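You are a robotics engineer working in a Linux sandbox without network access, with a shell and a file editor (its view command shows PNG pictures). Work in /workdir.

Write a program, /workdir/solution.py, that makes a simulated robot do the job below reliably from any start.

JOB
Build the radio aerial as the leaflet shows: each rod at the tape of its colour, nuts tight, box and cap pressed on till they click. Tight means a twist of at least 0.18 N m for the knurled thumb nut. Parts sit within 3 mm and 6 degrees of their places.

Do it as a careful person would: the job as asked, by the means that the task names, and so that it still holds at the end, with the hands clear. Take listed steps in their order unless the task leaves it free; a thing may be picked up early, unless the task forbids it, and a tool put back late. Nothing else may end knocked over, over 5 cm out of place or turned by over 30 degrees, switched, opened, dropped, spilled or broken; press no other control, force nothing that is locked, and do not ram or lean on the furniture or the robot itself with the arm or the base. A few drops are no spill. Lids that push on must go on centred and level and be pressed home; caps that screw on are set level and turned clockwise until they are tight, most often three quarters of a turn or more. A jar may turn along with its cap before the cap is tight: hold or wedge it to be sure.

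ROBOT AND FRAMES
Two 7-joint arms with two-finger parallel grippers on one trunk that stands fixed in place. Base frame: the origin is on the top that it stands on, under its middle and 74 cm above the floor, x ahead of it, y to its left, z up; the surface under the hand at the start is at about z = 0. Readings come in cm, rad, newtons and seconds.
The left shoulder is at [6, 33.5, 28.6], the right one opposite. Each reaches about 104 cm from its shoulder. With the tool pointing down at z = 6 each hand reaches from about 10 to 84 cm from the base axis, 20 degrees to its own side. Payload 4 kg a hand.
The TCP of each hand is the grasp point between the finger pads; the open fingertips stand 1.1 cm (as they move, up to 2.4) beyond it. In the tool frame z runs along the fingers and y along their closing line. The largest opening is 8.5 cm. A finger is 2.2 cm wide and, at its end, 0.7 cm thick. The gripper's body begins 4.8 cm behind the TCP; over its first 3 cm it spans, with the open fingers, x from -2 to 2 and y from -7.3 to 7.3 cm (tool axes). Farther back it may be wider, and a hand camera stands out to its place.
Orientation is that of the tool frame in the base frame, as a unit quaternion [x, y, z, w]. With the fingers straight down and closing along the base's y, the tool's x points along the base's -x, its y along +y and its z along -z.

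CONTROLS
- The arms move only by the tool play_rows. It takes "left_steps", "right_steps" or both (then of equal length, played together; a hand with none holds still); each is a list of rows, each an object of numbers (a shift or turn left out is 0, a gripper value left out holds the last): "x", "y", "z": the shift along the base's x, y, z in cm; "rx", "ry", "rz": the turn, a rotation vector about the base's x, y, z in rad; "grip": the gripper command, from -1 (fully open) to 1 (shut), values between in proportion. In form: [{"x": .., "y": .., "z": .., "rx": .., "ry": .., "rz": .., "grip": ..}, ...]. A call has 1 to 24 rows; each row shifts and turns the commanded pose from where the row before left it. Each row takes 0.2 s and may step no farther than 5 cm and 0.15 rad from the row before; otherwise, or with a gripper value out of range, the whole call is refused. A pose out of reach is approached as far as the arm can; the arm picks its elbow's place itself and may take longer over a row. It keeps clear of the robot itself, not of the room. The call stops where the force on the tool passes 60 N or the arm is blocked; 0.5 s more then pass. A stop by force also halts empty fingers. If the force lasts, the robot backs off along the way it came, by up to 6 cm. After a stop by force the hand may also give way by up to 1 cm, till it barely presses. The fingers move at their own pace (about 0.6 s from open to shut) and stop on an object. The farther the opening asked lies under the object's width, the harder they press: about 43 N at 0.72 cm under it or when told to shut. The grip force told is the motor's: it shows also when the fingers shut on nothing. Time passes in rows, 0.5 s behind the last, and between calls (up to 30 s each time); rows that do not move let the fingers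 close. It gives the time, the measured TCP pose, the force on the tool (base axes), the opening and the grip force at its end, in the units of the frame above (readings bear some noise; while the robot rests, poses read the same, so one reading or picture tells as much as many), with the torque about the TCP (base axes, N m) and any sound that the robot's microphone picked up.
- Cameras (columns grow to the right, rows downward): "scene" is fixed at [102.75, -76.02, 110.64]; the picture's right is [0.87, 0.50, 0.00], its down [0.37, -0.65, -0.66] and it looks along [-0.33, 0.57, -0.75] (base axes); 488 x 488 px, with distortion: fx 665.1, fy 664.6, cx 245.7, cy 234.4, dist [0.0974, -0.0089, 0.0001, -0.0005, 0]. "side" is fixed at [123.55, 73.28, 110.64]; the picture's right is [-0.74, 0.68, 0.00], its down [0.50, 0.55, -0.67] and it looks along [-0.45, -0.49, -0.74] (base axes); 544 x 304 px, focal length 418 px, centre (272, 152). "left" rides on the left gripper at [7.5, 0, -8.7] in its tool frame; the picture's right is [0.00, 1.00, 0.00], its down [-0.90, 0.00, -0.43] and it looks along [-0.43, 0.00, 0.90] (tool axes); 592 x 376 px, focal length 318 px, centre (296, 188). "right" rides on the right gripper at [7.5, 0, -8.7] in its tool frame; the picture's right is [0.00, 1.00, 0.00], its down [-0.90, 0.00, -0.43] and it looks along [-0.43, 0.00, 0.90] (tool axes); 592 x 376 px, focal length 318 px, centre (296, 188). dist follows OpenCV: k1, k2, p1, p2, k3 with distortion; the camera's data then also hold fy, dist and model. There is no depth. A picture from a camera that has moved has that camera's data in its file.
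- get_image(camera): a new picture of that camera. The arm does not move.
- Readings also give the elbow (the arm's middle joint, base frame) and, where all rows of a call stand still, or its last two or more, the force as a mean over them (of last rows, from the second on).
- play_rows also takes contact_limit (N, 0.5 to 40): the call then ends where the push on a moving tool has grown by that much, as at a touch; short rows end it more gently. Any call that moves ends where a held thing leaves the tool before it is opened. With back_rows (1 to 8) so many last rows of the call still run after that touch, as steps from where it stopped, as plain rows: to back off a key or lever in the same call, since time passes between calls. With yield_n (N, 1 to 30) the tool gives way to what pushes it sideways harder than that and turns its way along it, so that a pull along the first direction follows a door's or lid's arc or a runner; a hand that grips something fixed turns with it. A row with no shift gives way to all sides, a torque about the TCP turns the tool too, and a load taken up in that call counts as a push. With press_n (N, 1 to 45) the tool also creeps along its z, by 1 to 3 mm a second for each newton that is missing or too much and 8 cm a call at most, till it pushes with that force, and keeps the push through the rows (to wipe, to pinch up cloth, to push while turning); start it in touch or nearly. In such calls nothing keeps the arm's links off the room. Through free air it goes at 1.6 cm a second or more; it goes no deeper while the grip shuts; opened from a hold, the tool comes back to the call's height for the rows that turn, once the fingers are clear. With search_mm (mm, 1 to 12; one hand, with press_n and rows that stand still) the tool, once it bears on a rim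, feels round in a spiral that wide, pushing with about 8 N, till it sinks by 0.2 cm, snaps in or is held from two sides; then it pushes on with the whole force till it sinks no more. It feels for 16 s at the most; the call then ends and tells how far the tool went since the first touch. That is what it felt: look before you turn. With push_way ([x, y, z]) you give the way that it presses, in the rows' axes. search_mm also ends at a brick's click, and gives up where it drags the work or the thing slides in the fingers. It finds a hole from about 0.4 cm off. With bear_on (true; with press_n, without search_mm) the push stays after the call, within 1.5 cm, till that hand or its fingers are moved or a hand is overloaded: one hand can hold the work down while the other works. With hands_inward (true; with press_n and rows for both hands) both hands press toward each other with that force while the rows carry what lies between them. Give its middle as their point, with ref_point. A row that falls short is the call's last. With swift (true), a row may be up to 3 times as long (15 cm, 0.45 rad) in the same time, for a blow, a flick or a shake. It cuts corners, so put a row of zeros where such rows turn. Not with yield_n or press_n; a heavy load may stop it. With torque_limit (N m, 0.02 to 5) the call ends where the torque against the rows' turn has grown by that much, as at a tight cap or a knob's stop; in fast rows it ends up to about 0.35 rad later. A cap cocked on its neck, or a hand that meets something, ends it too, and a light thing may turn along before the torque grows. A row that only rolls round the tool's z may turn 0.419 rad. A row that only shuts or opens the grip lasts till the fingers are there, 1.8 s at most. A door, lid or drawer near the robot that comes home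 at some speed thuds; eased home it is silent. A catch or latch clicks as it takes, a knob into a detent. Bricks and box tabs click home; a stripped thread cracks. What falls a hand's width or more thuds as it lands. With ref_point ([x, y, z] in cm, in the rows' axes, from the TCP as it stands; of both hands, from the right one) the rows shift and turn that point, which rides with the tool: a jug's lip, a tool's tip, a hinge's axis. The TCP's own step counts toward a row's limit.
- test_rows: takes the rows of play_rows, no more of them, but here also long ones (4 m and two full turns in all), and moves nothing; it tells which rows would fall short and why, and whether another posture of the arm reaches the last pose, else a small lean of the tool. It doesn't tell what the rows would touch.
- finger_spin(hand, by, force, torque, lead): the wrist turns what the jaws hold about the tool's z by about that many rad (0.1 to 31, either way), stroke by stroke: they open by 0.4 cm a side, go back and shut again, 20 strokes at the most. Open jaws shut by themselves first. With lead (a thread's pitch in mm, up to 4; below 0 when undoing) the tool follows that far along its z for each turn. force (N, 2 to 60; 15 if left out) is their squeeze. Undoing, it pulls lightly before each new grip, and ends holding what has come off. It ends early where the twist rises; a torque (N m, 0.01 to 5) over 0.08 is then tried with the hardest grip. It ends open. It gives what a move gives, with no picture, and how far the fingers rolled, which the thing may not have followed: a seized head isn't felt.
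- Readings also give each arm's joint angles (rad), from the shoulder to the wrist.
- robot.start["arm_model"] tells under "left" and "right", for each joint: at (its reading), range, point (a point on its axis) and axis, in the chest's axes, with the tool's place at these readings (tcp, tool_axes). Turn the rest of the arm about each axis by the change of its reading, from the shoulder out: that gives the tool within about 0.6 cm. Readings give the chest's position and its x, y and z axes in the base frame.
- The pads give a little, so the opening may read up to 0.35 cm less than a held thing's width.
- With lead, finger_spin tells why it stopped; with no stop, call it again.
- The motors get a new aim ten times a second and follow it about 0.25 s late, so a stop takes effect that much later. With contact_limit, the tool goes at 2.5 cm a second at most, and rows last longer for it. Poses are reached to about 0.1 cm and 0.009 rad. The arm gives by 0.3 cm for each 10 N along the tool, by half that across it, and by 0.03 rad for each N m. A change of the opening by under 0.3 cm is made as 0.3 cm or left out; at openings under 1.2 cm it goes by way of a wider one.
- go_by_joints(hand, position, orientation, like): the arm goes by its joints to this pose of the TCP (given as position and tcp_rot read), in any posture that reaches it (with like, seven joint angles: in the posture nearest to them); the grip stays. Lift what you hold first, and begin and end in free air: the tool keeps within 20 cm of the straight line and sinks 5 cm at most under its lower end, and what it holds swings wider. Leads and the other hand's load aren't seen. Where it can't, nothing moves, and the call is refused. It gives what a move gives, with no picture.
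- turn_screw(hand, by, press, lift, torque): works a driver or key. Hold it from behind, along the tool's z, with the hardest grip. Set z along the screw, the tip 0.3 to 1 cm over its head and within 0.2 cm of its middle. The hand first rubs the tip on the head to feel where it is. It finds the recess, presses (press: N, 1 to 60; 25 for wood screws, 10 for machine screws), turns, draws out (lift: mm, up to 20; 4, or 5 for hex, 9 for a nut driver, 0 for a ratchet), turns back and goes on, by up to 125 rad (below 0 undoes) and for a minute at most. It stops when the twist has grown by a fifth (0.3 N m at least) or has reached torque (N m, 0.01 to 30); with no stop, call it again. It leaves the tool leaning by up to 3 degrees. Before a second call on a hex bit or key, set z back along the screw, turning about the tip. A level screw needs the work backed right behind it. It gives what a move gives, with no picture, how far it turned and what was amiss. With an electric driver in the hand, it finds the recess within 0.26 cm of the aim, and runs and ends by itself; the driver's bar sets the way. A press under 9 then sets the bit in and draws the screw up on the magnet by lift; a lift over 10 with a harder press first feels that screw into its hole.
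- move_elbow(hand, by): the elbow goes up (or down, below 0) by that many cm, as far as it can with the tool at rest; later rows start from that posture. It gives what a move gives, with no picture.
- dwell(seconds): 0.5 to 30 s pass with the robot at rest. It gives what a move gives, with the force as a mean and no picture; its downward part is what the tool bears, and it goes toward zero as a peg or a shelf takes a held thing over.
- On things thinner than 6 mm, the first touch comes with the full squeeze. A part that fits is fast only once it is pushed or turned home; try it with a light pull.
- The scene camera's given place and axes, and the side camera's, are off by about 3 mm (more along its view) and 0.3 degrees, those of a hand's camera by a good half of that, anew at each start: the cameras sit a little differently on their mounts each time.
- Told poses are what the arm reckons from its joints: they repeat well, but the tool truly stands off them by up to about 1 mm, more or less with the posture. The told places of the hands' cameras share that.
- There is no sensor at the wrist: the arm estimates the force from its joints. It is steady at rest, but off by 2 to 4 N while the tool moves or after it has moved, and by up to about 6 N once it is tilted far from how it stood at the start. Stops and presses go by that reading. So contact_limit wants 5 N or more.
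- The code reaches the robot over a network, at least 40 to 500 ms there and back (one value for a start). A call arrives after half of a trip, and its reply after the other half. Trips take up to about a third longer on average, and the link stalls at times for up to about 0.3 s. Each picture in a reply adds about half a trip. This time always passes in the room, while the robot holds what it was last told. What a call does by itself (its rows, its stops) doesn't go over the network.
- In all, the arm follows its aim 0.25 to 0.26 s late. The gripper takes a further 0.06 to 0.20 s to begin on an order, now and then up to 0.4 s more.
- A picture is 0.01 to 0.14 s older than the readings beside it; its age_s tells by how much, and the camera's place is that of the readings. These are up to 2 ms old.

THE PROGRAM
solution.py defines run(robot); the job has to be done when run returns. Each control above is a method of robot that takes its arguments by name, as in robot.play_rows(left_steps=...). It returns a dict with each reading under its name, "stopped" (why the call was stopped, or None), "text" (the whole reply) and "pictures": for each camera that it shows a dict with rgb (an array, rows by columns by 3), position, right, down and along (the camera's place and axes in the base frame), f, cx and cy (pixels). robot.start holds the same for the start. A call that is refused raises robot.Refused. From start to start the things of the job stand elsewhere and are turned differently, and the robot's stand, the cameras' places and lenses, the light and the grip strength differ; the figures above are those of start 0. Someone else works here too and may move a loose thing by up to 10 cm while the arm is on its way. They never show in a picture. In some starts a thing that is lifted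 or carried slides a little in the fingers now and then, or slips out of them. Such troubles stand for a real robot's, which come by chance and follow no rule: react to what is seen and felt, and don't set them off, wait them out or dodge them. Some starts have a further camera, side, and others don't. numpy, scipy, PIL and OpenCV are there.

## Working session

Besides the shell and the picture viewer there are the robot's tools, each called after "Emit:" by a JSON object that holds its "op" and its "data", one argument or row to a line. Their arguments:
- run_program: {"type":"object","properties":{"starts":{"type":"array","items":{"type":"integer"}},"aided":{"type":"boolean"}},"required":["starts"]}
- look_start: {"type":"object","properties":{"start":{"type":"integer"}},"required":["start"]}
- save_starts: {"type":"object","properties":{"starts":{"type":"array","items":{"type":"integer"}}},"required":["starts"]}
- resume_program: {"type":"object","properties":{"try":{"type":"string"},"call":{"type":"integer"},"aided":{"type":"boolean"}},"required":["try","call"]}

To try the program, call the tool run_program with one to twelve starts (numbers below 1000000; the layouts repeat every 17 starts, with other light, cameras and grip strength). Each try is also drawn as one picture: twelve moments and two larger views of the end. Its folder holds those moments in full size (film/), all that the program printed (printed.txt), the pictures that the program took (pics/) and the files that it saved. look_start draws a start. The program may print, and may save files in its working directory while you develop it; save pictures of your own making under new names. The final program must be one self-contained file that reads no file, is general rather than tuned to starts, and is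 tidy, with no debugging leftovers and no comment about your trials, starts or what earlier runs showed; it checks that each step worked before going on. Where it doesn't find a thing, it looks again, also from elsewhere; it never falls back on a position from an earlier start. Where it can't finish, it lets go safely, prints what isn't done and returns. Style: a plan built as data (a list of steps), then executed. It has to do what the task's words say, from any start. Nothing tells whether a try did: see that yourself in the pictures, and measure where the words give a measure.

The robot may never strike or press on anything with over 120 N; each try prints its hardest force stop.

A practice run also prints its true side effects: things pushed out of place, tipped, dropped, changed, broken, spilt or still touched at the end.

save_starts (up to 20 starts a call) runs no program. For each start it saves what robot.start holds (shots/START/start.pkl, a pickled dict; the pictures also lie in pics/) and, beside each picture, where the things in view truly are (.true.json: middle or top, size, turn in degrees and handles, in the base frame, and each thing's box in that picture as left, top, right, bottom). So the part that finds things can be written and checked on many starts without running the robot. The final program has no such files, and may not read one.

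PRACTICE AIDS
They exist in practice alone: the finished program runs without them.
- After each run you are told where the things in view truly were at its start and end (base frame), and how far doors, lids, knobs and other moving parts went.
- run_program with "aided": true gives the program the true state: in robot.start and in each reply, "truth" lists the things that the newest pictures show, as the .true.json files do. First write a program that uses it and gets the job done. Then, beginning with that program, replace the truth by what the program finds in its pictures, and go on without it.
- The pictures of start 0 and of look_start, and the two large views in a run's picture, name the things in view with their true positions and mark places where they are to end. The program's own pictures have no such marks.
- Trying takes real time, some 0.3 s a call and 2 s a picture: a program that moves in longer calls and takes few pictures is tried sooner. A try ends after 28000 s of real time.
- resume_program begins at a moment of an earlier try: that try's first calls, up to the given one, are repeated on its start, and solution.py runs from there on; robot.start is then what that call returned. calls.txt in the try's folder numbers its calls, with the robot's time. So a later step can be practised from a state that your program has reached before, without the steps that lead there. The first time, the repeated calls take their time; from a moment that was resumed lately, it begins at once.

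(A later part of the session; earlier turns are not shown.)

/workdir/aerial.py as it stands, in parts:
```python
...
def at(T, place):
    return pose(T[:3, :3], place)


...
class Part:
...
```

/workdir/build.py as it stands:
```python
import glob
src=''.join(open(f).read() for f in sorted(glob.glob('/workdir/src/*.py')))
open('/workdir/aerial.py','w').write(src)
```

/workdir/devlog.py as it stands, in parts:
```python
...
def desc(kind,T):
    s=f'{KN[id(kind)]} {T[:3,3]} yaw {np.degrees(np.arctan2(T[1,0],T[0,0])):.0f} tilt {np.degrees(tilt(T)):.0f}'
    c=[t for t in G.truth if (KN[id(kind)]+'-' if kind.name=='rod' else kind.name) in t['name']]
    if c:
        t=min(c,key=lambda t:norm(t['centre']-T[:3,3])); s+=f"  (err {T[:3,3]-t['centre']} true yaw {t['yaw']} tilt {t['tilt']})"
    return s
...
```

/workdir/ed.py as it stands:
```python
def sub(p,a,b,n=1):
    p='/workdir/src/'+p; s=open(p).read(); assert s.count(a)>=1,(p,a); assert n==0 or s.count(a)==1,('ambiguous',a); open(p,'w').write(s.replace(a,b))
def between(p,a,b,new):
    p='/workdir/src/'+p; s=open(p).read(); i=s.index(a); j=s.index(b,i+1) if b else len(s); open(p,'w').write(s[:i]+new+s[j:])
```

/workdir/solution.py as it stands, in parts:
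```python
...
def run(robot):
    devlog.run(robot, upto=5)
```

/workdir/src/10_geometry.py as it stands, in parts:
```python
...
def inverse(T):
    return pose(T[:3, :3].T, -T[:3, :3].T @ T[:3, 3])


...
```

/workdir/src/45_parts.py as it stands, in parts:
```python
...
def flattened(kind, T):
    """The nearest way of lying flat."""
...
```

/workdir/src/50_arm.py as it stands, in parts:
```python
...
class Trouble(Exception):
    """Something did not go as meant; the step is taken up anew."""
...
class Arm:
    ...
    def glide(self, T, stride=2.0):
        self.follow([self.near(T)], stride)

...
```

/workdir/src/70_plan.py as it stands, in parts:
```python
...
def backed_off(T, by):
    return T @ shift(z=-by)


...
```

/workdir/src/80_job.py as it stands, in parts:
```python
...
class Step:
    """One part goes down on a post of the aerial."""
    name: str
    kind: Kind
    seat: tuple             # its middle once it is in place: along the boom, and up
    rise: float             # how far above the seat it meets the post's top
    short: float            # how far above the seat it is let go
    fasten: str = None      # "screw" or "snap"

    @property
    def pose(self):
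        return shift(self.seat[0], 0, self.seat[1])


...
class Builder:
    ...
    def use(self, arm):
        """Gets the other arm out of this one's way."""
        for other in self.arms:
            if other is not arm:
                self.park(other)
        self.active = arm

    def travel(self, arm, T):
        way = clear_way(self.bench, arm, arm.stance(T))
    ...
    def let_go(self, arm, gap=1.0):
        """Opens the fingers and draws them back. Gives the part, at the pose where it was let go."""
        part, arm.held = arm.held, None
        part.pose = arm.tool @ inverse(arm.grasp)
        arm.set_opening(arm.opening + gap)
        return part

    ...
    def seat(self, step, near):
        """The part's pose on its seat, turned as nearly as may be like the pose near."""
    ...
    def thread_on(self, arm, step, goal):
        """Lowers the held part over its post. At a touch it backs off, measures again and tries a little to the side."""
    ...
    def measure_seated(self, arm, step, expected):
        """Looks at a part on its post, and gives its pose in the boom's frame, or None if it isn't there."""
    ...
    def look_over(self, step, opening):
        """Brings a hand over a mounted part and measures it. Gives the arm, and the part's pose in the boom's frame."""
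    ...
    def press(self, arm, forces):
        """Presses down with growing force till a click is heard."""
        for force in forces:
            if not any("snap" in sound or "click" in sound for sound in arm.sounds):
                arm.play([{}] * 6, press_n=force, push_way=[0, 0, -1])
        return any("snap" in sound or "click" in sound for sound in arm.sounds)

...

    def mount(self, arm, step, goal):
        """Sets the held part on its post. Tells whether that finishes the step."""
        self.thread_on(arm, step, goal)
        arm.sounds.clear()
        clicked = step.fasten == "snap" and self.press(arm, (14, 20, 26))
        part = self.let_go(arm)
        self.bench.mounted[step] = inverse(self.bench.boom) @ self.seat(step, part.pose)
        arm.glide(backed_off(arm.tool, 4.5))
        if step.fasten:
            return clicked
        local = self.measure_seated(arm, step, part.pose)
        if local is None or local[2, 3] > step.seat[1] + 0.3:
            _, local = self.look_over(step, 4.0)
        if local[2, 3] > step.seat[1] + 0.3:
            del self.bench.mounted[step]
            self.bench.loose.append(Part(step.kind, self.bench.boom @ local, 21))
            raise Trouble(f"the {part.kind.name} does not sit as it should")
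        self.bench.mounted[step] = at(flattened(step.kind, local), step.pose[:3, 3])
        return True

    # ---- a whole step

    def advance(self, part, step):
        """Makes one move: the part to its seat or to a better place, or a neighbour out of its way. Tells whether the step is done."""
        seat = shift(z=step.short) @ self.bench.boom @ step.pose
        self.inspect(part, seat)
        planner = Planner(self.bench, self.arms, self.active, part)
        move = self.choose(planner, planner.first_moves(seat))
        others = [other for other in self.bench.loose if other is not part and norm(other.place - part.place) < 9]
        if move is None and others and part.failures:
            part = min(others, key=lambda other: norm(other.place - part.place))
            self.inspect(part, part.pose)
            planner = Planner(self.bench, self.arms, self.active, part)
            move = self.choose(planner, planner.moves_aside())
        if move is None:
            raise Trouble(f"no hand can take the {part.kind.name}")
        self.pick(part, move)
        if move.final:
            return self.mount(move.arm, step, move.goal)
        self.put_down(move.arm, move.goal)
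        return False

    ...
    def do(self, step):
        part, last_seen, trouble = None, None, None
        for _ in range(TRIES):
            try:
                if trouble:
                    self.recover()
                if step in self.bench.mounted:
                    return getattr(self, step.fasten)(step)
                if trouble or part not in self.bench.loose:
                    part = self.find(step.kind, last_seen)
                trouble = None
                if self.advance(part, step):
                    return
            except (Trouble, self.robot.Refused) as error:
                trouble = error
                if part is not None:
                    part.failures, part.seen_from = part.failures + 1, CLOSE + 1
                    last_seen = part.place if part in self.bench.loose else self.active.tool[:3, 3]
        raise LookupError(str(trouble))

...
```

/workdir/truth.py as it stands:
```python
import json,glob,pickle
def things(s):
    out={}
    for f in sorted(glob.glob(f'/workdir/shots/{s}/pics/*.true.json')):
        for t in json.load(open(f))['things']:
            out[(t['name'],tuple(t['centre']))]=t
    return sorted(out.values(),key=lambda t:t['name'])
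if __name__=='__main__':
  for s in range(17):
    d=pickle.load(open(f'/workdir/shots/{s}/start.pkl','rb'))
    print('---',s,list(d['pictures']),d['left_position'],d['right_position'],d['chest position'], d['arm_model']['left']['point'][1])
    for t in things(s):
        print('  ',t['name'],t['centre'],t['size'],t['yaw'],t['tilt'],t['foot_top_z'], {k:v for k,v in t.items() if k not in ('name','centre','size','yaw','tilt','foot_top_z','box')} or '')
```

```bash
cd /workdir && python3 - <<'E'
from ed import *
sub('80_job.py','''        self.active = arm

''','''        self.active = arm or self.active

''')
between('80_job.py','    def mount(self','    # ---- a whole step','''    def check(self, step):
        """Makes sure that a part has sunk down to its seat."""
        local = self.measure_seated(self.active, step, self.bench.boom @ self.bench.mounted[step])
        if local is None or local[2, 3] > step.seat[1] + 0.3:
            _, local = self.look_over(step, 4.0)
        if local[2, 3] > step.seat[1] + 0.3:
            del self.bench.mounted[step]
            self.bench.loose.append(Part(step.kind, self.bench.boom @ local, 21))
            raise Trouble(f"the {step.kind.name} does not sit as it should")
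        self.bench.mounted[step] = at(flattened(step.kind, local), step.pose[:3, 3])

    def mount(self, arm, step, goal):
        """Sets the held part on its post, and presses it if it snaps on. Tells whether it clicked."""
        self.thread_on(arm, step, goal)
        arm.sounds.clear()
        clicked = step.finish == "snap" and self.press(arm, (14, 20, 26))
        part = self.let_go(arm)
        self.bench.mounted[step] = inverse(self.bench.boom) @ self.seat(step, part.pose)
        arm.glide(backed_off(arm.tool, 4.5))
        return clicked

''')
sub('80_job.py','getattr(self, step.fasten)(step)','getattr(self, step.finish)(step)')
sub('80_job.py','''    fasten: str = None      # "screw" or "snap"''','''    finish: str = "check"   # what is done with it there: "check", "screw" or "snap"''')
sub('80_job.py','''or a neighbour out of its way. Tells whether the step is done."""''','''or a neighbour out of its way. Tells whether it clicked home."""''')
E
python3 build.py; (timeout 500 python3 mock.py 0 10 12 3 16 4 > m0.txt 2>&1 & timeout 500 python3 mock.py 0 1 7 9 15 2 > m1.txt 2>&1; wait); cat m0.txt m1.txt | cut -c1-400
```

```text
10 cpu 8 robot 576 calls 308  |S l |S r*(30/60) l |S l |S l |R l(15/0) |R l(15/0) |R l(15/0) |R l(15/0) |N r*(12/30) r |N r |N r |N l |B r*(60/30) r |C r
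12 cpu 9 robot 584 calls 309  |S l |S l |S l |S l(15/15) |R l(15/0) |R l(15/0) |R l(15/0) |R l(15/0) |N r |N r |N r |N l |B r*(1/15) l*(45/45) l |C l*(45/45) l
3 cpu 6 robot 484 calls 268  |S r |S r |S r |S r |R l(15/0) |R l(15/0) |R l(15/0) |R l(15/0) |N r |N r |N r |N r |B r |C r
16 cpu 6 robot 509 calls 270  |S r |S r |S r |S l |R l(15/0) |R l(15/0) |R l(15/0) |R l(15/0) |N r |N r |N r |N r(15/15) |B r |C r
4 cpu 8 robot 610 calls 324  |S r(17/0) |S r |S r*(2/30) r |S r* l |R l(15/0) |R l(15/0) |R l(15/0) |R l(15/0) |N r |N r |N r |N l(15/15) |B r*(45/45) [there is no clear way for the right hand] r*(45/45) r |C r
1 cpu 8 robot 623 calls 316  |S r |S l(17/0) |S r |S l |R l*(33/30) l |R l(21/15) |R l*(33/30) l |R l(21/15) |N r |N l |N l |N l(15/15) |B l*(45/45) l |C l(15/15)
7 cpu 8 robot 601 calls 314  |S l |S l(15/15) |S r |S r(15/15) |R l*(33/30) l |R l(21/15) |R l*(33/30) l |R l(21/15) |N r |N r |N r |N l |B r*(30/60) r |C r
9 cpu 7 robot 543 calls 294  |S r |S r |S l |S l*(9/30) l |R l(15/0) |R l(15/0) |R l(15/0) |R l(15/0) |N l |N l |N l |N l(15/15) |B l*(45/45) l |C l(15/15)
15 cpu 7 robot 550 calls 294  |S l |S r*(14/30) r |S r*(22/30) r |S l |R l(15/0) |R l(15/0) |R l(15/0) |R l(15/0) |N r |N r |N r |N l(15/15) |B r |C r
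2 cpu 7 robot 551 calls 295  |S l |S l |S l |S l*(13/30) l |R l(15/0) |R l(15/0) |R l(15/0) |R l(15/0) |N r |N r |N l |N l(15/15) |B l*(45/45) l |C r(15/15)
```

```bash
cd /workdir && sed -i 's/, upto=5//' solution.py && cat solution.py
```

```text
import os, sys
os.environ["OMP_NUM_THREADS"] = os.environ["OPENBLAS_NUM_THREADS"] = "1"
sys.path.insert(0, "/workdir")
import devlog
def run(robot):
    devlog.run(robot)
```

Emit:
{"op": "run_program", "data": {
  "starts": [0,3,1,10],
  "aided": true
}}

```text
start 0: the program ran to its end; ended at 1527 s after 489 calls; force stops 0; side effects: none; picture: runs/013_start0/film.png
truly, at the start (base frame, cm): rod saddle middle [72.6, -8.0, 2.0], turned -23.0 degrees; red-tipped rod middle [58.0, 43.0, 2.6], turned 90.0 degrees; rod saddle middle [59.2, -35.3, 1.6], turned -174.0 degrees; yellow-tipped rod middle [58.0, 33.4, 2.6], turned 90.0 degrees; rod saddle middle [73.6, -21.3, 2.0], turned 15.0 degrees; green-tipped rod middle [58.0, 47.8, 2.6], turned 90.0 degrees; rod saddle middle [45.1, 5.9, 2.0], turned -22.0 degrees; blue-tipped rod middle [58.0, 38.2, 2.6], turned 90.0 degrees; knurled thumb nut middle [66.8, -23.4, 1.6], turned 2.0 degrees; knurled thumb nut middle [57.6, -24.3, 1.6], turned 46.0 degrees; knurled thumb nut middle [52.2, -25.2, 1.6], turned -89.0 degrees; knurled thumb nut middle [30.8, -21.2, 0.7], turned -47.0 degrees; feed box middle [53.0, -31.5, 3.4], turned 90.0 degrees; weather cap middle [60.3, -30.0, 1.9], turned -145.0 degrees; aerial leaflet middle [31.1, 15.6, 13.3], turned 89.0 degrees; aerial boom middle [58.0, 8.0, 5.3], turned 90.0 degrees
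truly, at the end (base frame, cm): rod saddle middle [58.1, 13.0, 4.8], turned -90.0 degrees; red-tipped rod middle [58.1, -8.9, 5.8], turned 90.0 degrees; rod saddle middle [58.1, -8.9, 4.8], turned -90.0 degrees; yellow-tipped rod middle [58.1, 1.2, 5.8], turned 90.0 degrees; rod saddle middle [58.1, 1.1, 4.8], turned -90.0 degrees; green-tipped rod middle [58.1, 13.0, 5.8], turned 90.0 degrees; rod saddle middle [58.1, 25.0, 4.8], turned -90.0 degrees; blue-tipped rod middle [58.1, 25.1, 5.8], turned 89.0 degrees; knurled thumb nut middle [58.1, 13.1, 7.0], turned -30.0 degrees; knurled thumb nut middle [58.0, 1.1, 7.0], turned 23.0 degrees; knurled thumb nut middle [58.0, -8.9, 7.0], turned -105.0 degrees; knurled thumb nut middle [58.1, 25.1, 7.0], turned 145.0 degrees; feed box middle [58.0, 7.1, 6.2], turned 90.0 degrees; weather cap middle [58.0, 7.1, 8.3], turned -148.0 degrees; jar of marmalade middle [9.0, 55.0, 17.0], turned -10.0 degrees
The aerial is built.

start 3: the program ran to its end; ended at 1790 s after 605 calls; force stops 0; side effects: none; picture: runs/013_start3/film.png
truly, at the start (base frame, cm): rod saddle middle [59.5, -17.7, 2.0], turned -168.0 degrees; red-tipped rod middle [48.0, 38.0, 2.6], turned 90.0 degrees; rod saddle middle [58.8, 0.7, 2.0], turned -106.0 degrees; yellow-tipped rod middle [48.0, 28.4, 2.6], turned 90.0 degrees; rod saddle middle [63.8, -36.5, 2.0], turned 171.0 degrees; green-tipped rod middle [48.0, 42.8, 2.6], turned 90.0 degrees; rod saddle middle [33.8, -25.1, 2.0], turned -174.0 degrees; blue-tipped rod middle [48.0, 33.2, 2.6], turned 90.0 degrees; knurled thumb nut middle [57.1, -30.9, 1.6], turned -143.0 degrees; knurled thumb nut middle [54.5, -19.4, 1.6], turned -87.0 degrees; knurled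 thumb nut middle [44.5, -30.5, 1.6], turned 90.0 degrees; knurled thumb nut middle [37.5, -30.5, 1.6], turned 90.0 degrees; feed box middle [43.0, -36.5, 3.4], turned 90.0 degrees; weather cap middle [50.3, -36.4, 1.9], turned -29.0 degrees; aerial boom middle [48.0, 3.0, 5.3], turned 90.0 degrees; aerial board middle [48.0, 3.0, 2.1], turned 90.0 degrees
truly, at the end (base frame, cm): rod saddle middle [48.1, 20.1, 4.8], turned 90.0 degrees; red-tipped rod middle [48.1, -13.9, 5.8], turned 90.0 degrees; rod saddle middle [48.1, 8.2, 4.8], turned -89.0 degrees; yellow-tipped rod middle [48.0, -3.8, 5.8], turned 91.0 degrees; rod saddle middle [48.1, -13.9, 4.8], turned 90.0 degrees; green-tipped rod middle [48.0, 8.1, 5.8], turned 91.0 degrees; rod saddle middle [48.1, -3.8, 4.8], turned -89.0 degrees; blue-tipped rod middle [48.1, 20.1, 5.8], turned 89.0 degrees; knurled thumb nut middle [48.0, -13.9, 7.0], turned -156.0 degrees; knurled thumb nut middle [48.1, 20.1, 7.0], turned -105.0 degrees; knurled thumb nut middle [48.1, -3.9, 7.0], turned 65.0 degrees; knurled thumb nut middle [48.1, 8.1, 7.0], turned 77.0 degrees; feed box middle [48.1, 2.1, 6.2], turned 90.0 degrees; weather cap middle [48.1, 2.1, 8.3], turned -27.0 degrees
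The aerial is built.

start 1: the program ran to its end; ended at 1443 s after 489 calls; force stops 0; side effects: none; picture: runs/013_start1/film.png
truly, at the start (base frame, cm): rod saddle middle [39.8, -29.5, 2.0], turned 28.0 degrees; red-tipped rod middle [78.5, 17.7, 2.6], turned 45.0 degrees; rod saddle middle [40.9, -11.5, 2.0], turned 174.0 degrees; yellow-tipped rod middle [71.7, 10.9, 2.6], turned 45.0 degrees; rod saddle middle [35.0, -43.6, 2.0], turned 26.0 degrees; green-tipped rod middle [81.9, 21.1, 2.6], turned 45.0 degrees; rod saddle middle [21.4, -15.8, 1.6], turned 16.0 degrees; blue-tipped rod middle [75.1, 14.3, 2.6], turned 45.0 degrees; knurled thumb nut middle [44.8, -26.9, 1.6], turned -4.0 degrees; knurled thumb nut middle [33.4, -35.7, 1.6], turned 161.0 degrees; knurled thumb nut middle [33.7, -27.6, 1.6], turned -15.0 degrees; knurled thumb nut middle [18.7, -20.4, 1.6], turned 160.0 degrees; feed box middle [24.2, -36.1, 2.7], turned -147.0 degrees; weather cap middle [29.3, -38.5, 1.9], turned 45.0 degrees; aerial boom middle [53.7, -7.1, 5.3], turned 45.0 degrees; aerial leaflet middle [35.7, 15.9, 13.3], turned 46.0 degrees
truly, at the end (base frame, cm): rod saddle middle [57.3, -3.5, 4.8], turned 45.0 degrees; red-tipped rod middle [41.9, -19.0, 5.8], turned 45.0 degrees; rod saddle middle [65.8, 5.0, 4.8], turned -136.0 degrees; yellow-tipped rod middle [48.9, -11.9, 5.8], turned 44.0 degrees; rod saddle middle [41.8, -19.0, 4.8], turned 45.0 degrees; green-tipped rod middle [57.3, -3.5, 5.8], turned 46.0 degrees; rod saddle middle [48.9, -11.9, 4.8], turned 45.0 degrees; blue-tipped rod middle [65.8, 5.0, 5.8], turned 45.0 degrees; knurled thumb nut middle [65.9, 5.0, 7.0], turned -14.0 degrees; knurled thumb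 nut middle [41.8, -19.0, 7.0], turned 137.0 degrees; knurled thumb nut middle [57.4, -3.5, 7.0], turned -44.0 degrees; knurled thumb nut middle [48.9, -12.0, 7.0], turned 153.0 degrees; feed box middle [53.1, -7.7, 6.2], turned -135.0 degrees; weather cap middle [53.1, -7.7, 8.3], turned 53.0 degrees; jar of marmalade middle [52.3, 60.8, 17.0], turned -55.0 degrees; jar of rosella jam middle [45.3, 67.9, 17.0], turned -55.0 degrees
The aerial is built.

start 10: the program ran to its end; ended at 1679 s after 672 calls; force stops 0; side effects: none; picture: runs/013_start10/film.png
truly, at the start (base frame, cm): rod saddle middle [53.4, -15.0, 2.0], turned -89.0 degrees; red-tipped rod middle [58.0, 43.0, 2.6], turned 90.0 degrees; rod saddle middle [76.3, -16.1, 1.3], turned 157.0 degrees; yellow-tipped rod middle [58.0, 33.4, 2.6], turned 90.0 degrees; rod saddle middle [52.9, 5.4, 2.0], turned -90.0 degrees; green-tipped rod middle [58.0, 47.8, 2.6], turned 90.0 degrees; rod saddle middle [50.5, 11.3, 2.0], turned 132.0 degrees; blue-tipped rod middle [58.0, 38.2, 2.6], turned 90.0 degrees; knurled thumb nut middle [75.0, -27.4, 0.9], turned 96.0 degrees; knurled thumb nut middle [63.6, -23.1, 1.6], turned 176.0 degrees; knurled thumb nut middle [59.0, -24.3, 1.6], turned -107.0 degrees; knurled thumb nut middle [44.6, -21.8, 1.6], turned 90.0 degrees; feed box middle [50.2, -34.5, 2.7], turned 12.0 degrees; weather cap middle [61.3, -34.2, 1.9], turned 55.0 degrees; aerial leaflet middle [28.7, 16.7, 13.3], turned 91.0 degrees; aerial boom middle [58.0, 8.0, 5.3], turned 90.0 degrees
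truly, at the end (base frame, cm): rod saddle middle [58.0, 13.1, 4.8], turned -90.0 degrees; red-tipped rod middle [58.0, -8.9, 5.8], turned 90.0 degrees; rod saddle middle [58.0, 1.1, 4.8], turned 90.0 degrees; yellow-tipped rod middle [58.0, 1.1, 5.8], turned -90.0 degrees; rod saddle middle [58.0, -8.9, 4.8], turned -90.0 degrees; green-tipped rod middle [58.0, 13.1, 5.8], turned 90.0 degrees; rod saddle middle [58.1, 25.1, 4.8], turned 90.0 degrees; blue-tipped rod middle [58.1, 25.1, 5.8], turned 91.0 degrees; knurled thumb nut middle [58.0, -8.9, 7.0], turned 84.0 degrees; knurled thumb nut middle [58.0, 13.1, 7.0], turned 153.0 degrees; knurled thumb nut middle [58.0, 1.1, 7.0], turned -124.0 degrees; knurled thumb nut middle [58.1, 25.1, 7.0], turned 80.0 degrees; feed box middle [58.0, 7.1, 6.2], turned 90.0 degrees; weather cap middle [58.0, 7.1, 8.3], turned 49.0 degrees; jar of marmalade middle [9.0, 55.0, 17.0], turned -10.0 degrees
The aerial is built.
```

```bash
cd /workdir; ls runs | tail -6; for s in 0 3 1 10; do echo "--- $s"; grep -E "TROUBLE|REFUSED|CRASH|END|HEARD|gone|~ moved|go_by" runs/013_start$s/log.txt | sed 's/(err/(/; s/true yaw//; s/ F \[.*q7 [-0-9.]*//' | cut -c1-150 | head -40; done
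```

```text
011_start0
011_start3
013_start0
013_start1
013_start10
013_start3
--- 0
  21   38.4   ~ moved yellow [57.99 33.31  2.73] yaw 90 tilt 30  ( [-0.01 -0.09  0.13]  90.0 tilt 15)
 135  260.4   ~ moved yellow [58.02 33.21  2.62] yaw 89 tilt 2  ( [ 0.02 -0.19  0.02]  90.0 tilt 15)
 192  348.0   - gone saddle [57.81 48.29  2.68] yaw 100 tilt 120  ( [-0.09 23.29 -2.12]  -90.0 tilt 0)
 192  348.0   ~ moved green [57.94 47.66  2.17] yaw 89 tilt 2  ( [-0.06 -0.14 -0.43]  90.0 tilt 15)
 372 1160.0 TROUBLE the fingers did not close on the nut as they should @ pick < g < advance
 377 1166.0   - gone nut [ 30.85 -21.21   0.7 ] yaw -2 tilt 0  ( [ 6.95 -5.11  0.  ]  152.0 tilt 0)
 377 1166.0 TROUBLE the nut is not where it was @ inspect < advance < do
 445 1455.9    . play_r r 6 {'press_n': 20, 'push_way': [0, 0, -1]} p [58.03  7.07  7.54]  HEARD snap
 447 1459.2 TROUBLE the right arm did not get to its goal (out of reach) @ follow < glide < mount
 478 1508.8    . play_r r 6 {'press_n': 26, 'push_way': [0, 0, -1]} p [58.07  7.09 10.22]  HEARD snap
 480 1512.0 TROUBLE the right arm did not get to its goal (out of reach) @ follow < glide < mount
 489 1526.7 END cpu 70
--- 3
   4   24.9    . go_by_ r 0 {'position': [44.809735493116946, -49.85593902850194, 38.0], 'like': [-0.42, 0.3, 0, 1.3, 0, 1.5, 1.7415926535897932], 'or
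  80  178.1 TROUBLE the saddle slipped out of the fingers @ check_hold < follow < travel
 136  286.7 TROUBLE the saddle slipped out of the fingers @ check_hold < follow < glide
 141  295.3   - gone saddle [14.44 49.99  1.29] yaw 86 tilt 90  ( [-33.56  41.99  -3.51]  -90.0 tilt 0)
 141  295.3   - gone saddle [15.55 40.97  1.79] yaw -81 tilt 90  ( [-32.45  32.97  -3.01]  -90.0 tilt 0)
 141  295.3   - gone saddle [12.73 40.65  1.08] yaw 93 tilt 0  ( [-35.27  32.65  -3.72]  -90.0 tilt 0)
 141  295.3 TROUBLE the saddle is not where it was @ inspect < advance < do
 147  316.8   - gone cap [15.43 46.41  1.24] yaw -90 tilt 85  ( [-34.87  82.81  -0.66]  -29.0 tilt 0)
 147  316.8   - gone cap [15.14 39.89  1.22] yaw 1 tilt 94  ( [-35.16  76.29  -0.68]  -29.0 tilt 0)
 147  316.8   - gone saddle [11.27 40.07  1.51] yaw 146 tilt 93  ( [-36.73  32.07  -3.29]  -90.0 tilt 0)
 147  316.8 TROUBLE the saddle is not where it was @ inspect < advance < do
 151  327.5   - gone saddle [21.09 47.03  1.64] yaw 6 tilt 100  ( [-26.91  39.03  -3.16]  -90.0 tilt 0)
 151  327.5 TROUBLE the saddle is not where it was @ inspect < advance < do
 161  344.2   - gone saddle [14.31 40.79  1.08] yaw 99 tilt 0  ( [-33.69  32.79  -3.72]  -90.0 tilt 0)
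 161  344.2 TROUBLE the saddle is not where it was @ inspect < advance < do
 182  380.1    . go_by_ l 0 {'position': [44.599735493116945, 50.595939028501945, 38.0], 'like': [-0.42, 0.3, 0, 1.3, 0, 1.5, 1.7415926535897932], 'or
 186  386.2   - gone saddle [58.22  2.61  2.69] yaw 2 tilt 90  ( [-1.08 -7.39 -0.01]  34.0 tilt 90)
 186  386.2 TROUBLE the saddle is not where it was @ pick < g < advance
 202  424.8   ~ moved blue [48.16 33.21  2.47] yaw 90 tilt 20  ( [ 0.16  0.01 -0.13]  90.0 tilt 15)
 232  479.6   ~ moved blue [48.04 33.16  2.62] yaw 86 tilt 87  ( [ 0.04 -0.04  0.02]  90.0 tilt 15)
 254  519.9   ~ moved yellow [47.92 28.22  2.07] yaw 89 tilt 2  ( [-0.08 -0.18 -0.53]  90.0 tilt 15)
 254  519.9   ~ moved blue [48.03 33.11  2.54] yaw 90 tilt 11  ( [ 0.03 -0.09 -0.06]  90.0 tilt 15)
 542 1687.9 TROUBLE the right arm did not get to its goal (out of reach) @ follow < glide < mount
 551 1702.9    . play_r r 6 {'press_n': 25, 'push_way': [0, 0, -1]} p [48.14  1.94 11.04]  HEARD snap
 552 1704.3 TROUBLE the right arm did not get to its goal (out of reach) @ follow < glide < snap
 585 1758.4 TROUBLE the right arm did not get to its goal (out of reach) @ follow < glide < mount
 594 1772.1    . play_r r 6 {'press_n': 35, 'push_way': [0, 0, -1]} p [48.14  2.02 11.49]  HEARD snap
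 595 1773.6 TROUBLE the right arm did not get to its goal (out of reach) @ follow < glide < snap
 605 1789.7 END cpu 105
--- 1
  21   36.5   - gone cap [ 33.51 -27.81   1.81] yaw -0 tilt 0  ( [ 4.21 10.69 -0.09]  45.0 tilt 0)
 350 1058.9 TROUBLE the boom is not where it was @ thread_on < g < mount
 436 1371.7 TROUBLE the left arm did not get to its goal (out of reach) @ follow < glide < mount
 446 1384.3    . play_r l 6 {'press_n': 35, 'push_way': [0, 0, -1]} p [53.12 -7.89 11.16]  HEARD snap
 447 1385.5 TROUBLE the left arm did not get to its goal (out of reach) @ follow < glide < snap
 478 1426.5    . play_r l 6 {'press_n': 26, 'push_way': [0, 0, -1]} p [53.31 -7.36 10.17]  HEARD snap
 480 1429.3 TROUBLE the left arm did not get to its goal (out of reach) @ follow < glide < mount
 489 1443.0 END cpu 61
--- 10
  21   32.5   ~ moved yellow [57.93 33.35  2.77] yaw 91 tilt 31  ( [-0.07 -0.05  0.17]  90.0 tilt 15)
  21   32.5   ~ moved blue [57.86 38.32  2.57] yaw -89 tilt 36  ( [-0.14  0.12 -0.03]  90.0 tilt 15)
  24   48.1 TROUBLE no hand can take the saddle @ advance < do < g
  28   65.6 TROUBLE no hand can take the saddle @ advance < do < g
  54  117.3 TROUBLE no hand can take the saddle @ advance < do < g
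  58  127.4 TROUBLE no hand can take the saddle @ advance < do < g
  81  168.6   ~ moved saddle [48.29  1.21  2.42] yaw 162 tilt 95  ( [0.09 0.21 0.22]  14.0 tilt 90)
 166  289.0   ~ moved red [57.89 42.86  2.23] yaw -90 tilt 2  ( [-0.11 -0.14 -0.37]  90.0 tilt 15)
 166  289.0   ~ moved blue [57.92 38.11  2.37] yaw -90 tilt 12  ( [-0.08 -0.09 -0.23]  90.0 tilt 15)
 203  338.3   ~ moved green [57.88 48.09  2.33] yaw 91 tilt 36  ( [-0.12  0.29 -0.27]  90.0 tilt 15)
 254  401.6 TROUBLE the rod does not go on @ thread_on < g < mount
 266  418.5 TROUBLE no hand can take the rod @ advance < do < g
 270  428.4   ~ moved yellow [47.98  7.16  1.5 ] yaw -179 tilt 6  ( [-0.02 -0.04  0.1 ]  -179.0 tilt 3)
 292  460.0   ~ moved green [57.89 47.71  2.24] yaw 90 tilt 11  ( [-0.11 -0.09 -0.36]  90.0 tilt 15)
 382  579.9 TROUBLE the fingers met something on their way to the nut @ pick < g < advance
 534 1312.8 TROUBLE the boom is not where it was @ thread_on < g < mount
 619 1608.8 TROUBLE the right arm did not get to its goal (out of reach) @ follow < glide < mount
 629 1620.7    . play_r r 6 {'press_n': 35, 'push_way': [0, 0, -1]} p [58.16  7.11 11.16]  HEARD snap
 630 1621.9 TROUBLE the right arm did not get to its goal (out of reach) @ follow < glide < snap
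 661 1663.7    . play_r r 6 {'press_n': 26, 'push_way': [0, 0, -1]} p [58.11  7.09 10.21]  HEARD snap
 663 1666.9 TROUBLE the right arm did not get to its goal (out of reach) @ follow < glide < mount
 672 1679.0 END cpu 117
```

View /workdir/runs/013_start10/film.png

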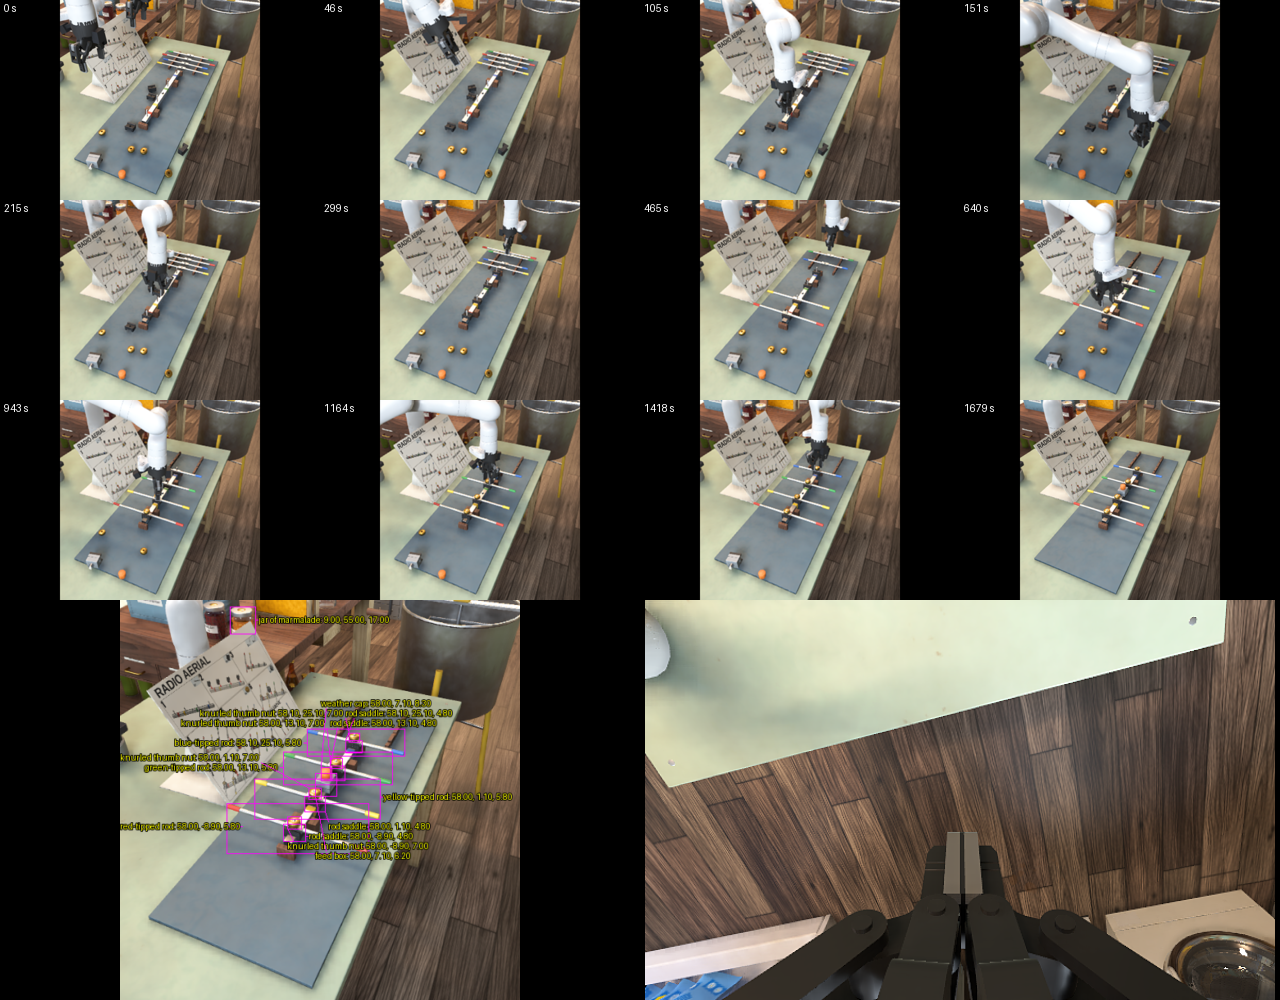

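```bash
cd /workdir && ls -l --time-style=full-iso runs/013_start3/solution.py runs/013_start3/log.txt runs/013_start0/log.txt | cut -c24-; f(){ ./L "$@" c | sed "s/, 'push_way': \[0, 0, -1\]//; s/play_r //; s/'contact_limit'/cl/; s/ q7 [-0-9.]*//; s/the force on the tool changed by as much as was asked/touch/" | cut -c1-150; }; f 13 0 438 449; echo; f 13 10 610 631; echo; grep -A1 "finger" runs/013_start0/log.txt | grep -v '^--' | sed "s/{.*} //" | cut -c1-260 | head -14
```

```text
t 60544 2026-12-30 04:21:36.589653673 +0000 runs/013_start0/log.txt
t 74886 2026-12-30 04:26:18.804389662 +0000 runs/013_start3/log.txt
t   171 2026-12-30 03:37:26.544558898 +0000 runs/013_start3/solution.py
 438 1443.0   grasp moved [-0.02  0.    0.  ] [-0.03 -0.59  0.06] box [57.99  7.12  8.3 ] yaw 90 tilt 1  (err [ 0.09  0.12 -0.  ] true yaw 90.0 tilt 0
 438 1443.0   track True boom [58.08  8.14  0.01] yaw 89.79 true [58.0, 8.1, 5.3] 90.0 0
 439 1445.3    . r 2 {cl: 6.0} p [58.    7.08  9.45] F [-0.3, -0.3, -0.1] w 3.6  
 440 1446.7    . r 3 {cl: 6.0} p [58.06  7.08  8.99] F [-0.5, 0.1, 2.4] w 3.6  
 441 1448.0    . r 2 {cl: 6.0} p [58.07  7.07  8.76] F [-0.4, -0.3, 1.6] w 3.6  
 442 1450.6    . r 9 {cl: 6.0} p [58.02  7.08  7.97] F [-0.3, 0.3, 1.5] w 3.6  
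 443 1451.9    . r 2 {cl: 6.0} p [58.07  7.04  7.74] F [-1.3, 0.6, 2.8] w 3.6  
 444 1453.9    . r 6 {'press_n': 14} p [58.09  7.08  7.63] F [-5.1, -1.2, 13.6] w 3.6  
 445 1455.9    . r 6 {'press_n': 20} p [58.03  7.07  7.54] F [-8.0, -3.4, 19.8] w 3.6  HEARD snap
 446 1457.6    . r 1  p [58.04  7.07  7.54] F [-2.0, -0.5, 2.9] w 4.64  
 447 1459.2    . r 4  p [58.12  7.01 10.86] F [-1.2, 0.5, -0.4] w 4.64  
 447 1459.2 TROUBLE the right arm did not get to its goal (out of reach) @ follow < glide < mount
 447 1459.2  > recover
 448 1460.7    . r 3  p [58.07  6.98 13.07] F [1.2, -1.9, 1.7] w 4.64  
 448 1460.7  > snap
 449 1461.9    . r 1  p [58.08  6.97 13.05] F [1.1, -1.9, 1.7] w 4.05  

 610 1594.8    . r 3 {cl: 6.0} p [58.08  7.03  9.33] F [0.2, -1.1, 0.6] w 3.6  
 611 1596.0    . r 3 {cl: 6.0} p [58.11  6.9   8.88] F [0.4, 0.0, 1.2] w 3.6  
 612 1597.0    . r 2 {cl: 6.0} p [58.09  7.06  8.58] F [0.3, 0.2, 0.7] w 3.6  
 613 1599.2    . r 8 {cl: 6.0} p [58.05  6.97  7.78] F [-0.1, -0.9, 1.5] w 3.6  
 614 1599.9    . r 1 {cl: 6.0} p [58.06  6.97  7.65] F [-0.5, -0.8, 0.8] w 3.6  
 615 1601.7    . r 6 {'press_n': 14} p [58.13  7.    7.58] F [-5.0, -3.9, 13.5] w 3.6  
 616 1603.5    . r 6 {'press_n': 20} p [58.13  7.    7.57] F [-6.2, -5.2, 20.1] w 3.6  
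 617 1605.2    . r 6 {'press_n': 26} p [58.14  7.02  7.56] F [-8.3, -6.9, 25.6] w 3.6  
 618 1607.4    . r 1  p [58.11  6.99  7.6 ] F [-0.5, -0.8, 0.4] w 4.64  
 619 1608.8    . r 4  p [58.07  6.91 10.31] F [-0.9, -1.6, -1.3] w 4.64  
 619 1608.8 TROUBLE the right arm did not get to its goal (out of reach) @ follow < glide < mount
 619 1608.8  > recover
 620 1610.1    . r 4  p [58.1   6.89 13.  ] F [-0.6, -1.2, -2.1] w 4.64  
 620 1610.1  > snap
 621 1611.1    . r 1  p [58.1  6.9 13. ] F [-0.6, -1.1, -2.1] w 4.04  
 623 1612.2    . r 2  p [58.06  7.   14.78] F [0.0, -0.6, -1.2] w 4.04  
 624 1612.2   track True boom [58.19  8.16  0.  ] yaw 90.07 true [58.0, 8.1, 5.3] 90.0 0
 624 1612.2   seated local [-0.98 -0.02  6.32] box [58.22  7.18  6.32] yaw 90 tilt 0  (err [0.12 0.08 0.02] true yaw 90.0 tilt 0)
 625 1613.6    . r 1  p [58.07  7.   14.77] F [0.2, -0.6, -1.2] w 0.0  
 626 1614.6    . r 2  p [58.06  7.1  13.17] F [-0.1, -0.3, -0.6] w 0.0  
 627 1617.2    . r 10 {cl: 6.0} p [58.07  7.12 11.27] F [-0.3, -1.2, 3.5] w 0.0  
 628 1618.9    . r 6 {'press_n': 25} p [58.24  7.21 11.21] F [-4.3, -4.7, 23.9] w 0.0  
 629 1620.7    . r 6 {'press_n': 35} p [58.16  7.11 11.16] F [-10.9, -9.4, 35.3] w 0.0  HEARD snap
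 630 1621.9    . r 3  p [58.04  7.1  11.6 ] F [-0.5, -1.6, -0.8] w 0.0  
 630 1621.9 TROUBLE the right arm did not get to its goal (out of reach) @ follow < glide < snap
 630 1621.9  > recover
 631 1623.0    . r 3  p [58.08  7.1  13.05] F [-0.5, -0.4, -2.2] w 0.0  
 631 1623.0  > snap

 281  554.2    . finger r 0 p [57.95 -9.02  9.43] F [1.2, 0.2, -0.4] w 4.08 q7 -2.978  
 281  554.2    . ['fingers rolled: 16.581', 'strokes: 6']
 282  626.0    . finger r 0 p [57.95 -8.99  9.42] F [-0.7, -0.8, 0.4] w 4.08 q7 -2.815  
 282  626.0    . ['fingers rolled: 15.533', 'strokes: 6']
 283  666.0    . finger r 0 p [57.96 -9.04  9.38] F [-2.2, -0.1, 0.8] w 4.0 q7 -1.756 STOP the twist at the wrist rose to the torque asked for 
 283  666.0    . ['fingers rolled: 5.603', 'strokes: 4', 'stopped: the twist at the wrist rose to the torque asked for']
 284  667.6    . play_r r 4  p [57.91 -9.04 13.9 ] F [-1.7, -0.1, 0.7] w 4.0 q7 -1.777  
 316  773.6    . finger r 0 p [57.92  0.89  9.52] F [0.5, 1.1, 1.5] w 4.0 q7 -2.885  
 316  773.6    . ['fingers rolled: 14.661', 'strokes: 6']
 317  845.6    . finger r 0 p [58.01  0.85  9.36] F [1.1, 1.6, 1.3] w 3.93 q7 -2.896  
 317  845.6    . ['fingers rolled: 15.708', 'strokes: 6']
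 318  896.3    . finger r 0 p [58.01  0.86  9.36] F [-1.0, 0.4, 0.8] w 3.93 q7 -0.461 STOP the twist at the wrist rose to the torque asked for 
 318  896.3    . ['fingers rolled: 7.4', 'strokes: 5', 'stopped: the twist at the wrist rose to the torque asked for']
 319  897.9    . play_r r 4  p [58.02  0.87 13.87] F [-0.7, 0.4, 1.2] w 3.93 q7 -0.459  
```

```bash
cd /workdir && cat > F <<'E'
#!/bin/bash
/workdir/L "$@" c | sed "s/, 'push_way': \[0, 0, -1\]//; s/play_r //; s/{'contact_limit': 6.0}/cl/; s/ q7 [-0-9.]*//; s/the force on the tool changed by as much as was asked/touch/; s/(err/(/; s/true yaw//; s/  */ /g" | cut -c1-${W:-140}
E
chmod +x F; ./F 13 3 76 92; echo ...; ./F 13 3 130 141 | head -24
```

```text
 76 168.6 . r 2 p [ 59.5 -17.81 8.84] F [-0.1, -1.3, 1.9] w 5.25 
 77 172.0 . r 12 cl p [ 59.44 -17.88 3.91] F [1.0, -2.3, -0.1] w 5.25 
 78 173.4 . r 1 p [ 59.49 -17.87 3.94] F [-0.5, -1.1, 0.2] w 3.6 
 79 175.3 . r 5 p [ 59.5 -17.84 8.4 ] F [-0.8, -0.2, -0.5] w 3.6 
 79 175.3 > thread_on
 80 178.1 . r 16 p [52.03 -1.25 12.07] F [-0.4, -1.2, 0.0] w 0.0 STOP stopped in row 10 (right hand): the held thing left the tool; the comm
 80 178.1 TROUBLE the saddle slipped out of the fingers @ check_hold < follow < travel
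 80 178.1 > recover
 81 179.4 . r 2 p [51.99 -1.24 13.05] F [-0.1, -1.3, -1.3] w 0.0 
 83 181.4 . r 3 p [56.59 -3.4 14.04] F [-0.1, -1.9, -0.6] w 0.0 
 84 183.1 . r 1 p [56.57 -3.37 14.08] F [-0.9, -0.4, 0.9] w 6.0 
 85 183.1 refit saddle [58.82 0.7 1.98] yaw 74 tilt 0 ( [ 0.02 0. -0.02] -106.0 tilt 0) share 0.71
 85 183.1 + new saddle [53.68 1.03 1.98] yaw 143 tilt 180 ( [ 0.08 0.03 -0.02] 143.0 tilt 180)
 86 183.1 pick right final saddle [58.82 0.7 1.98] yaw 74 tilt 0 ( [ 0.02 0. -0.02] -106.0 tilt 0) lean 0/0 open 4.2 width 2.6
 87 188.4 . r 1 p [56.57 -3.37 14.07] F [-0.8, -0.4, 0.8] w 4.19 
 88 191.5 . r 11 p [58.8 0.54 10.01] F [0.1, -3.1, 0.4] w 4.19 
 89 191.5 refit saddle [58.84 0.74 1.97] yaw 74 tilt 0 ( [ 0.04 0.04 -0.03] -106.0 tilt 0) share 0.66
 90 193.8 . r 2 p [58.77 0.62 9.35] F [-0.2, -1.9, -0.4] w 4.19 
 91 197.1 . r 12 cl p [58.76 0.63 4.29] F [-1.9, -1.7, 0.0] w 4.19 
 92 199.2 . r 1 p [58.79 0.59 4.3 ] F [-1.5, -0.6, 0.2] w 2.59 
...
 130 274.2 . r 1 p [ 44.66 -50. 37.98] F [-0.7, -1.8, -0.7] w 4.19 
 131 278.0 . r 14 p [58.1 -4.68 6.38] F [2.1, 1.0, 1.0] w 4.19 
 132 278.0 refit saddle [58.15 2.02 2.68] yaw -0 tilt 90 ( [ 0.05 0.02 -0.02] 0.0 tilt 90) share 0.74
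 133 280.3 . r 2 p [58.11 -4.11 6.12] F [2.1, -1.1, 4.3] w 4.19 
 134 283.6 . r 12 cl p [58.11 0.24 3.58] F [1.7, -0.8, 3.1] w 4.19 
 135 285.0 . r 1 p [58.16 0.19 3.6 ] F [1.5, -0.1, 2.6] w 2.59 
 136 286.7 . r 5 p [58.07 0.17 8.08] F [2.6, -1.5, 1.1] w 0.0 STOP stopped in row 5 (right hand): the held thing left the tool; the commande
 136 286.7 TROUBLE the saddle slipped out of the fingers @ check_hold < follow < glide
 136 286.7 > recover
 137 288.8 . r 6 p [58.01 0.16 13. ] F [0.0, 1.7, 0.9] w 0.0 
 139 293.8 . r 18 p [20.68 36.06 10.04] F [1.1, -2.5, -2.1] w 0.0 
 140 295.3 . r 1 p [20.69 36.05 10.05] F [1.0, -2.5, -2.1] w 6.05 
 141 295.3 refit saddle None 
 141 295.3 refit saddle None 
 141 295.3 - gone saddle [14.44 49.99 1.29] yaw 86 tilt 90 ( [-33.56 41.99 -3.51] -90.0 tilt 0)
 141 295.3 - gone saddle [15.55 40.97 1.79] yaw -81 tilt 90 ( [-32.45 32.97 -3.01] -90.0 tilt 0)
 141 295.3 - gone saddle [12.73 40.65 1.08] yaw 93 tilt 0 ( [-35.27 32.65 -3.72] -90.0 tilt 0)
 141 295.3 + new cap [15.43 46.41 1.24] yaw -90 tilt 85 ( [-34.87 82.81 -0.66] -29.0 tilt 0)
 141 295.3 + new cap [15.14 39.89 1.22] yaw 1 tilt 94 ( [-35.16 76.29 -0.68] -29.0 tilt 0)
 141 295.3 + new saddle [11.27 40.07 1.51] yaw 146 tilt 93 ( [-36.73 32.07 -3.29] -90.0 tilt 0)
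 141 295.3 TROUBLE the saddle is not where it was @ inspect < advance < do
 141 295.3 > recover
```

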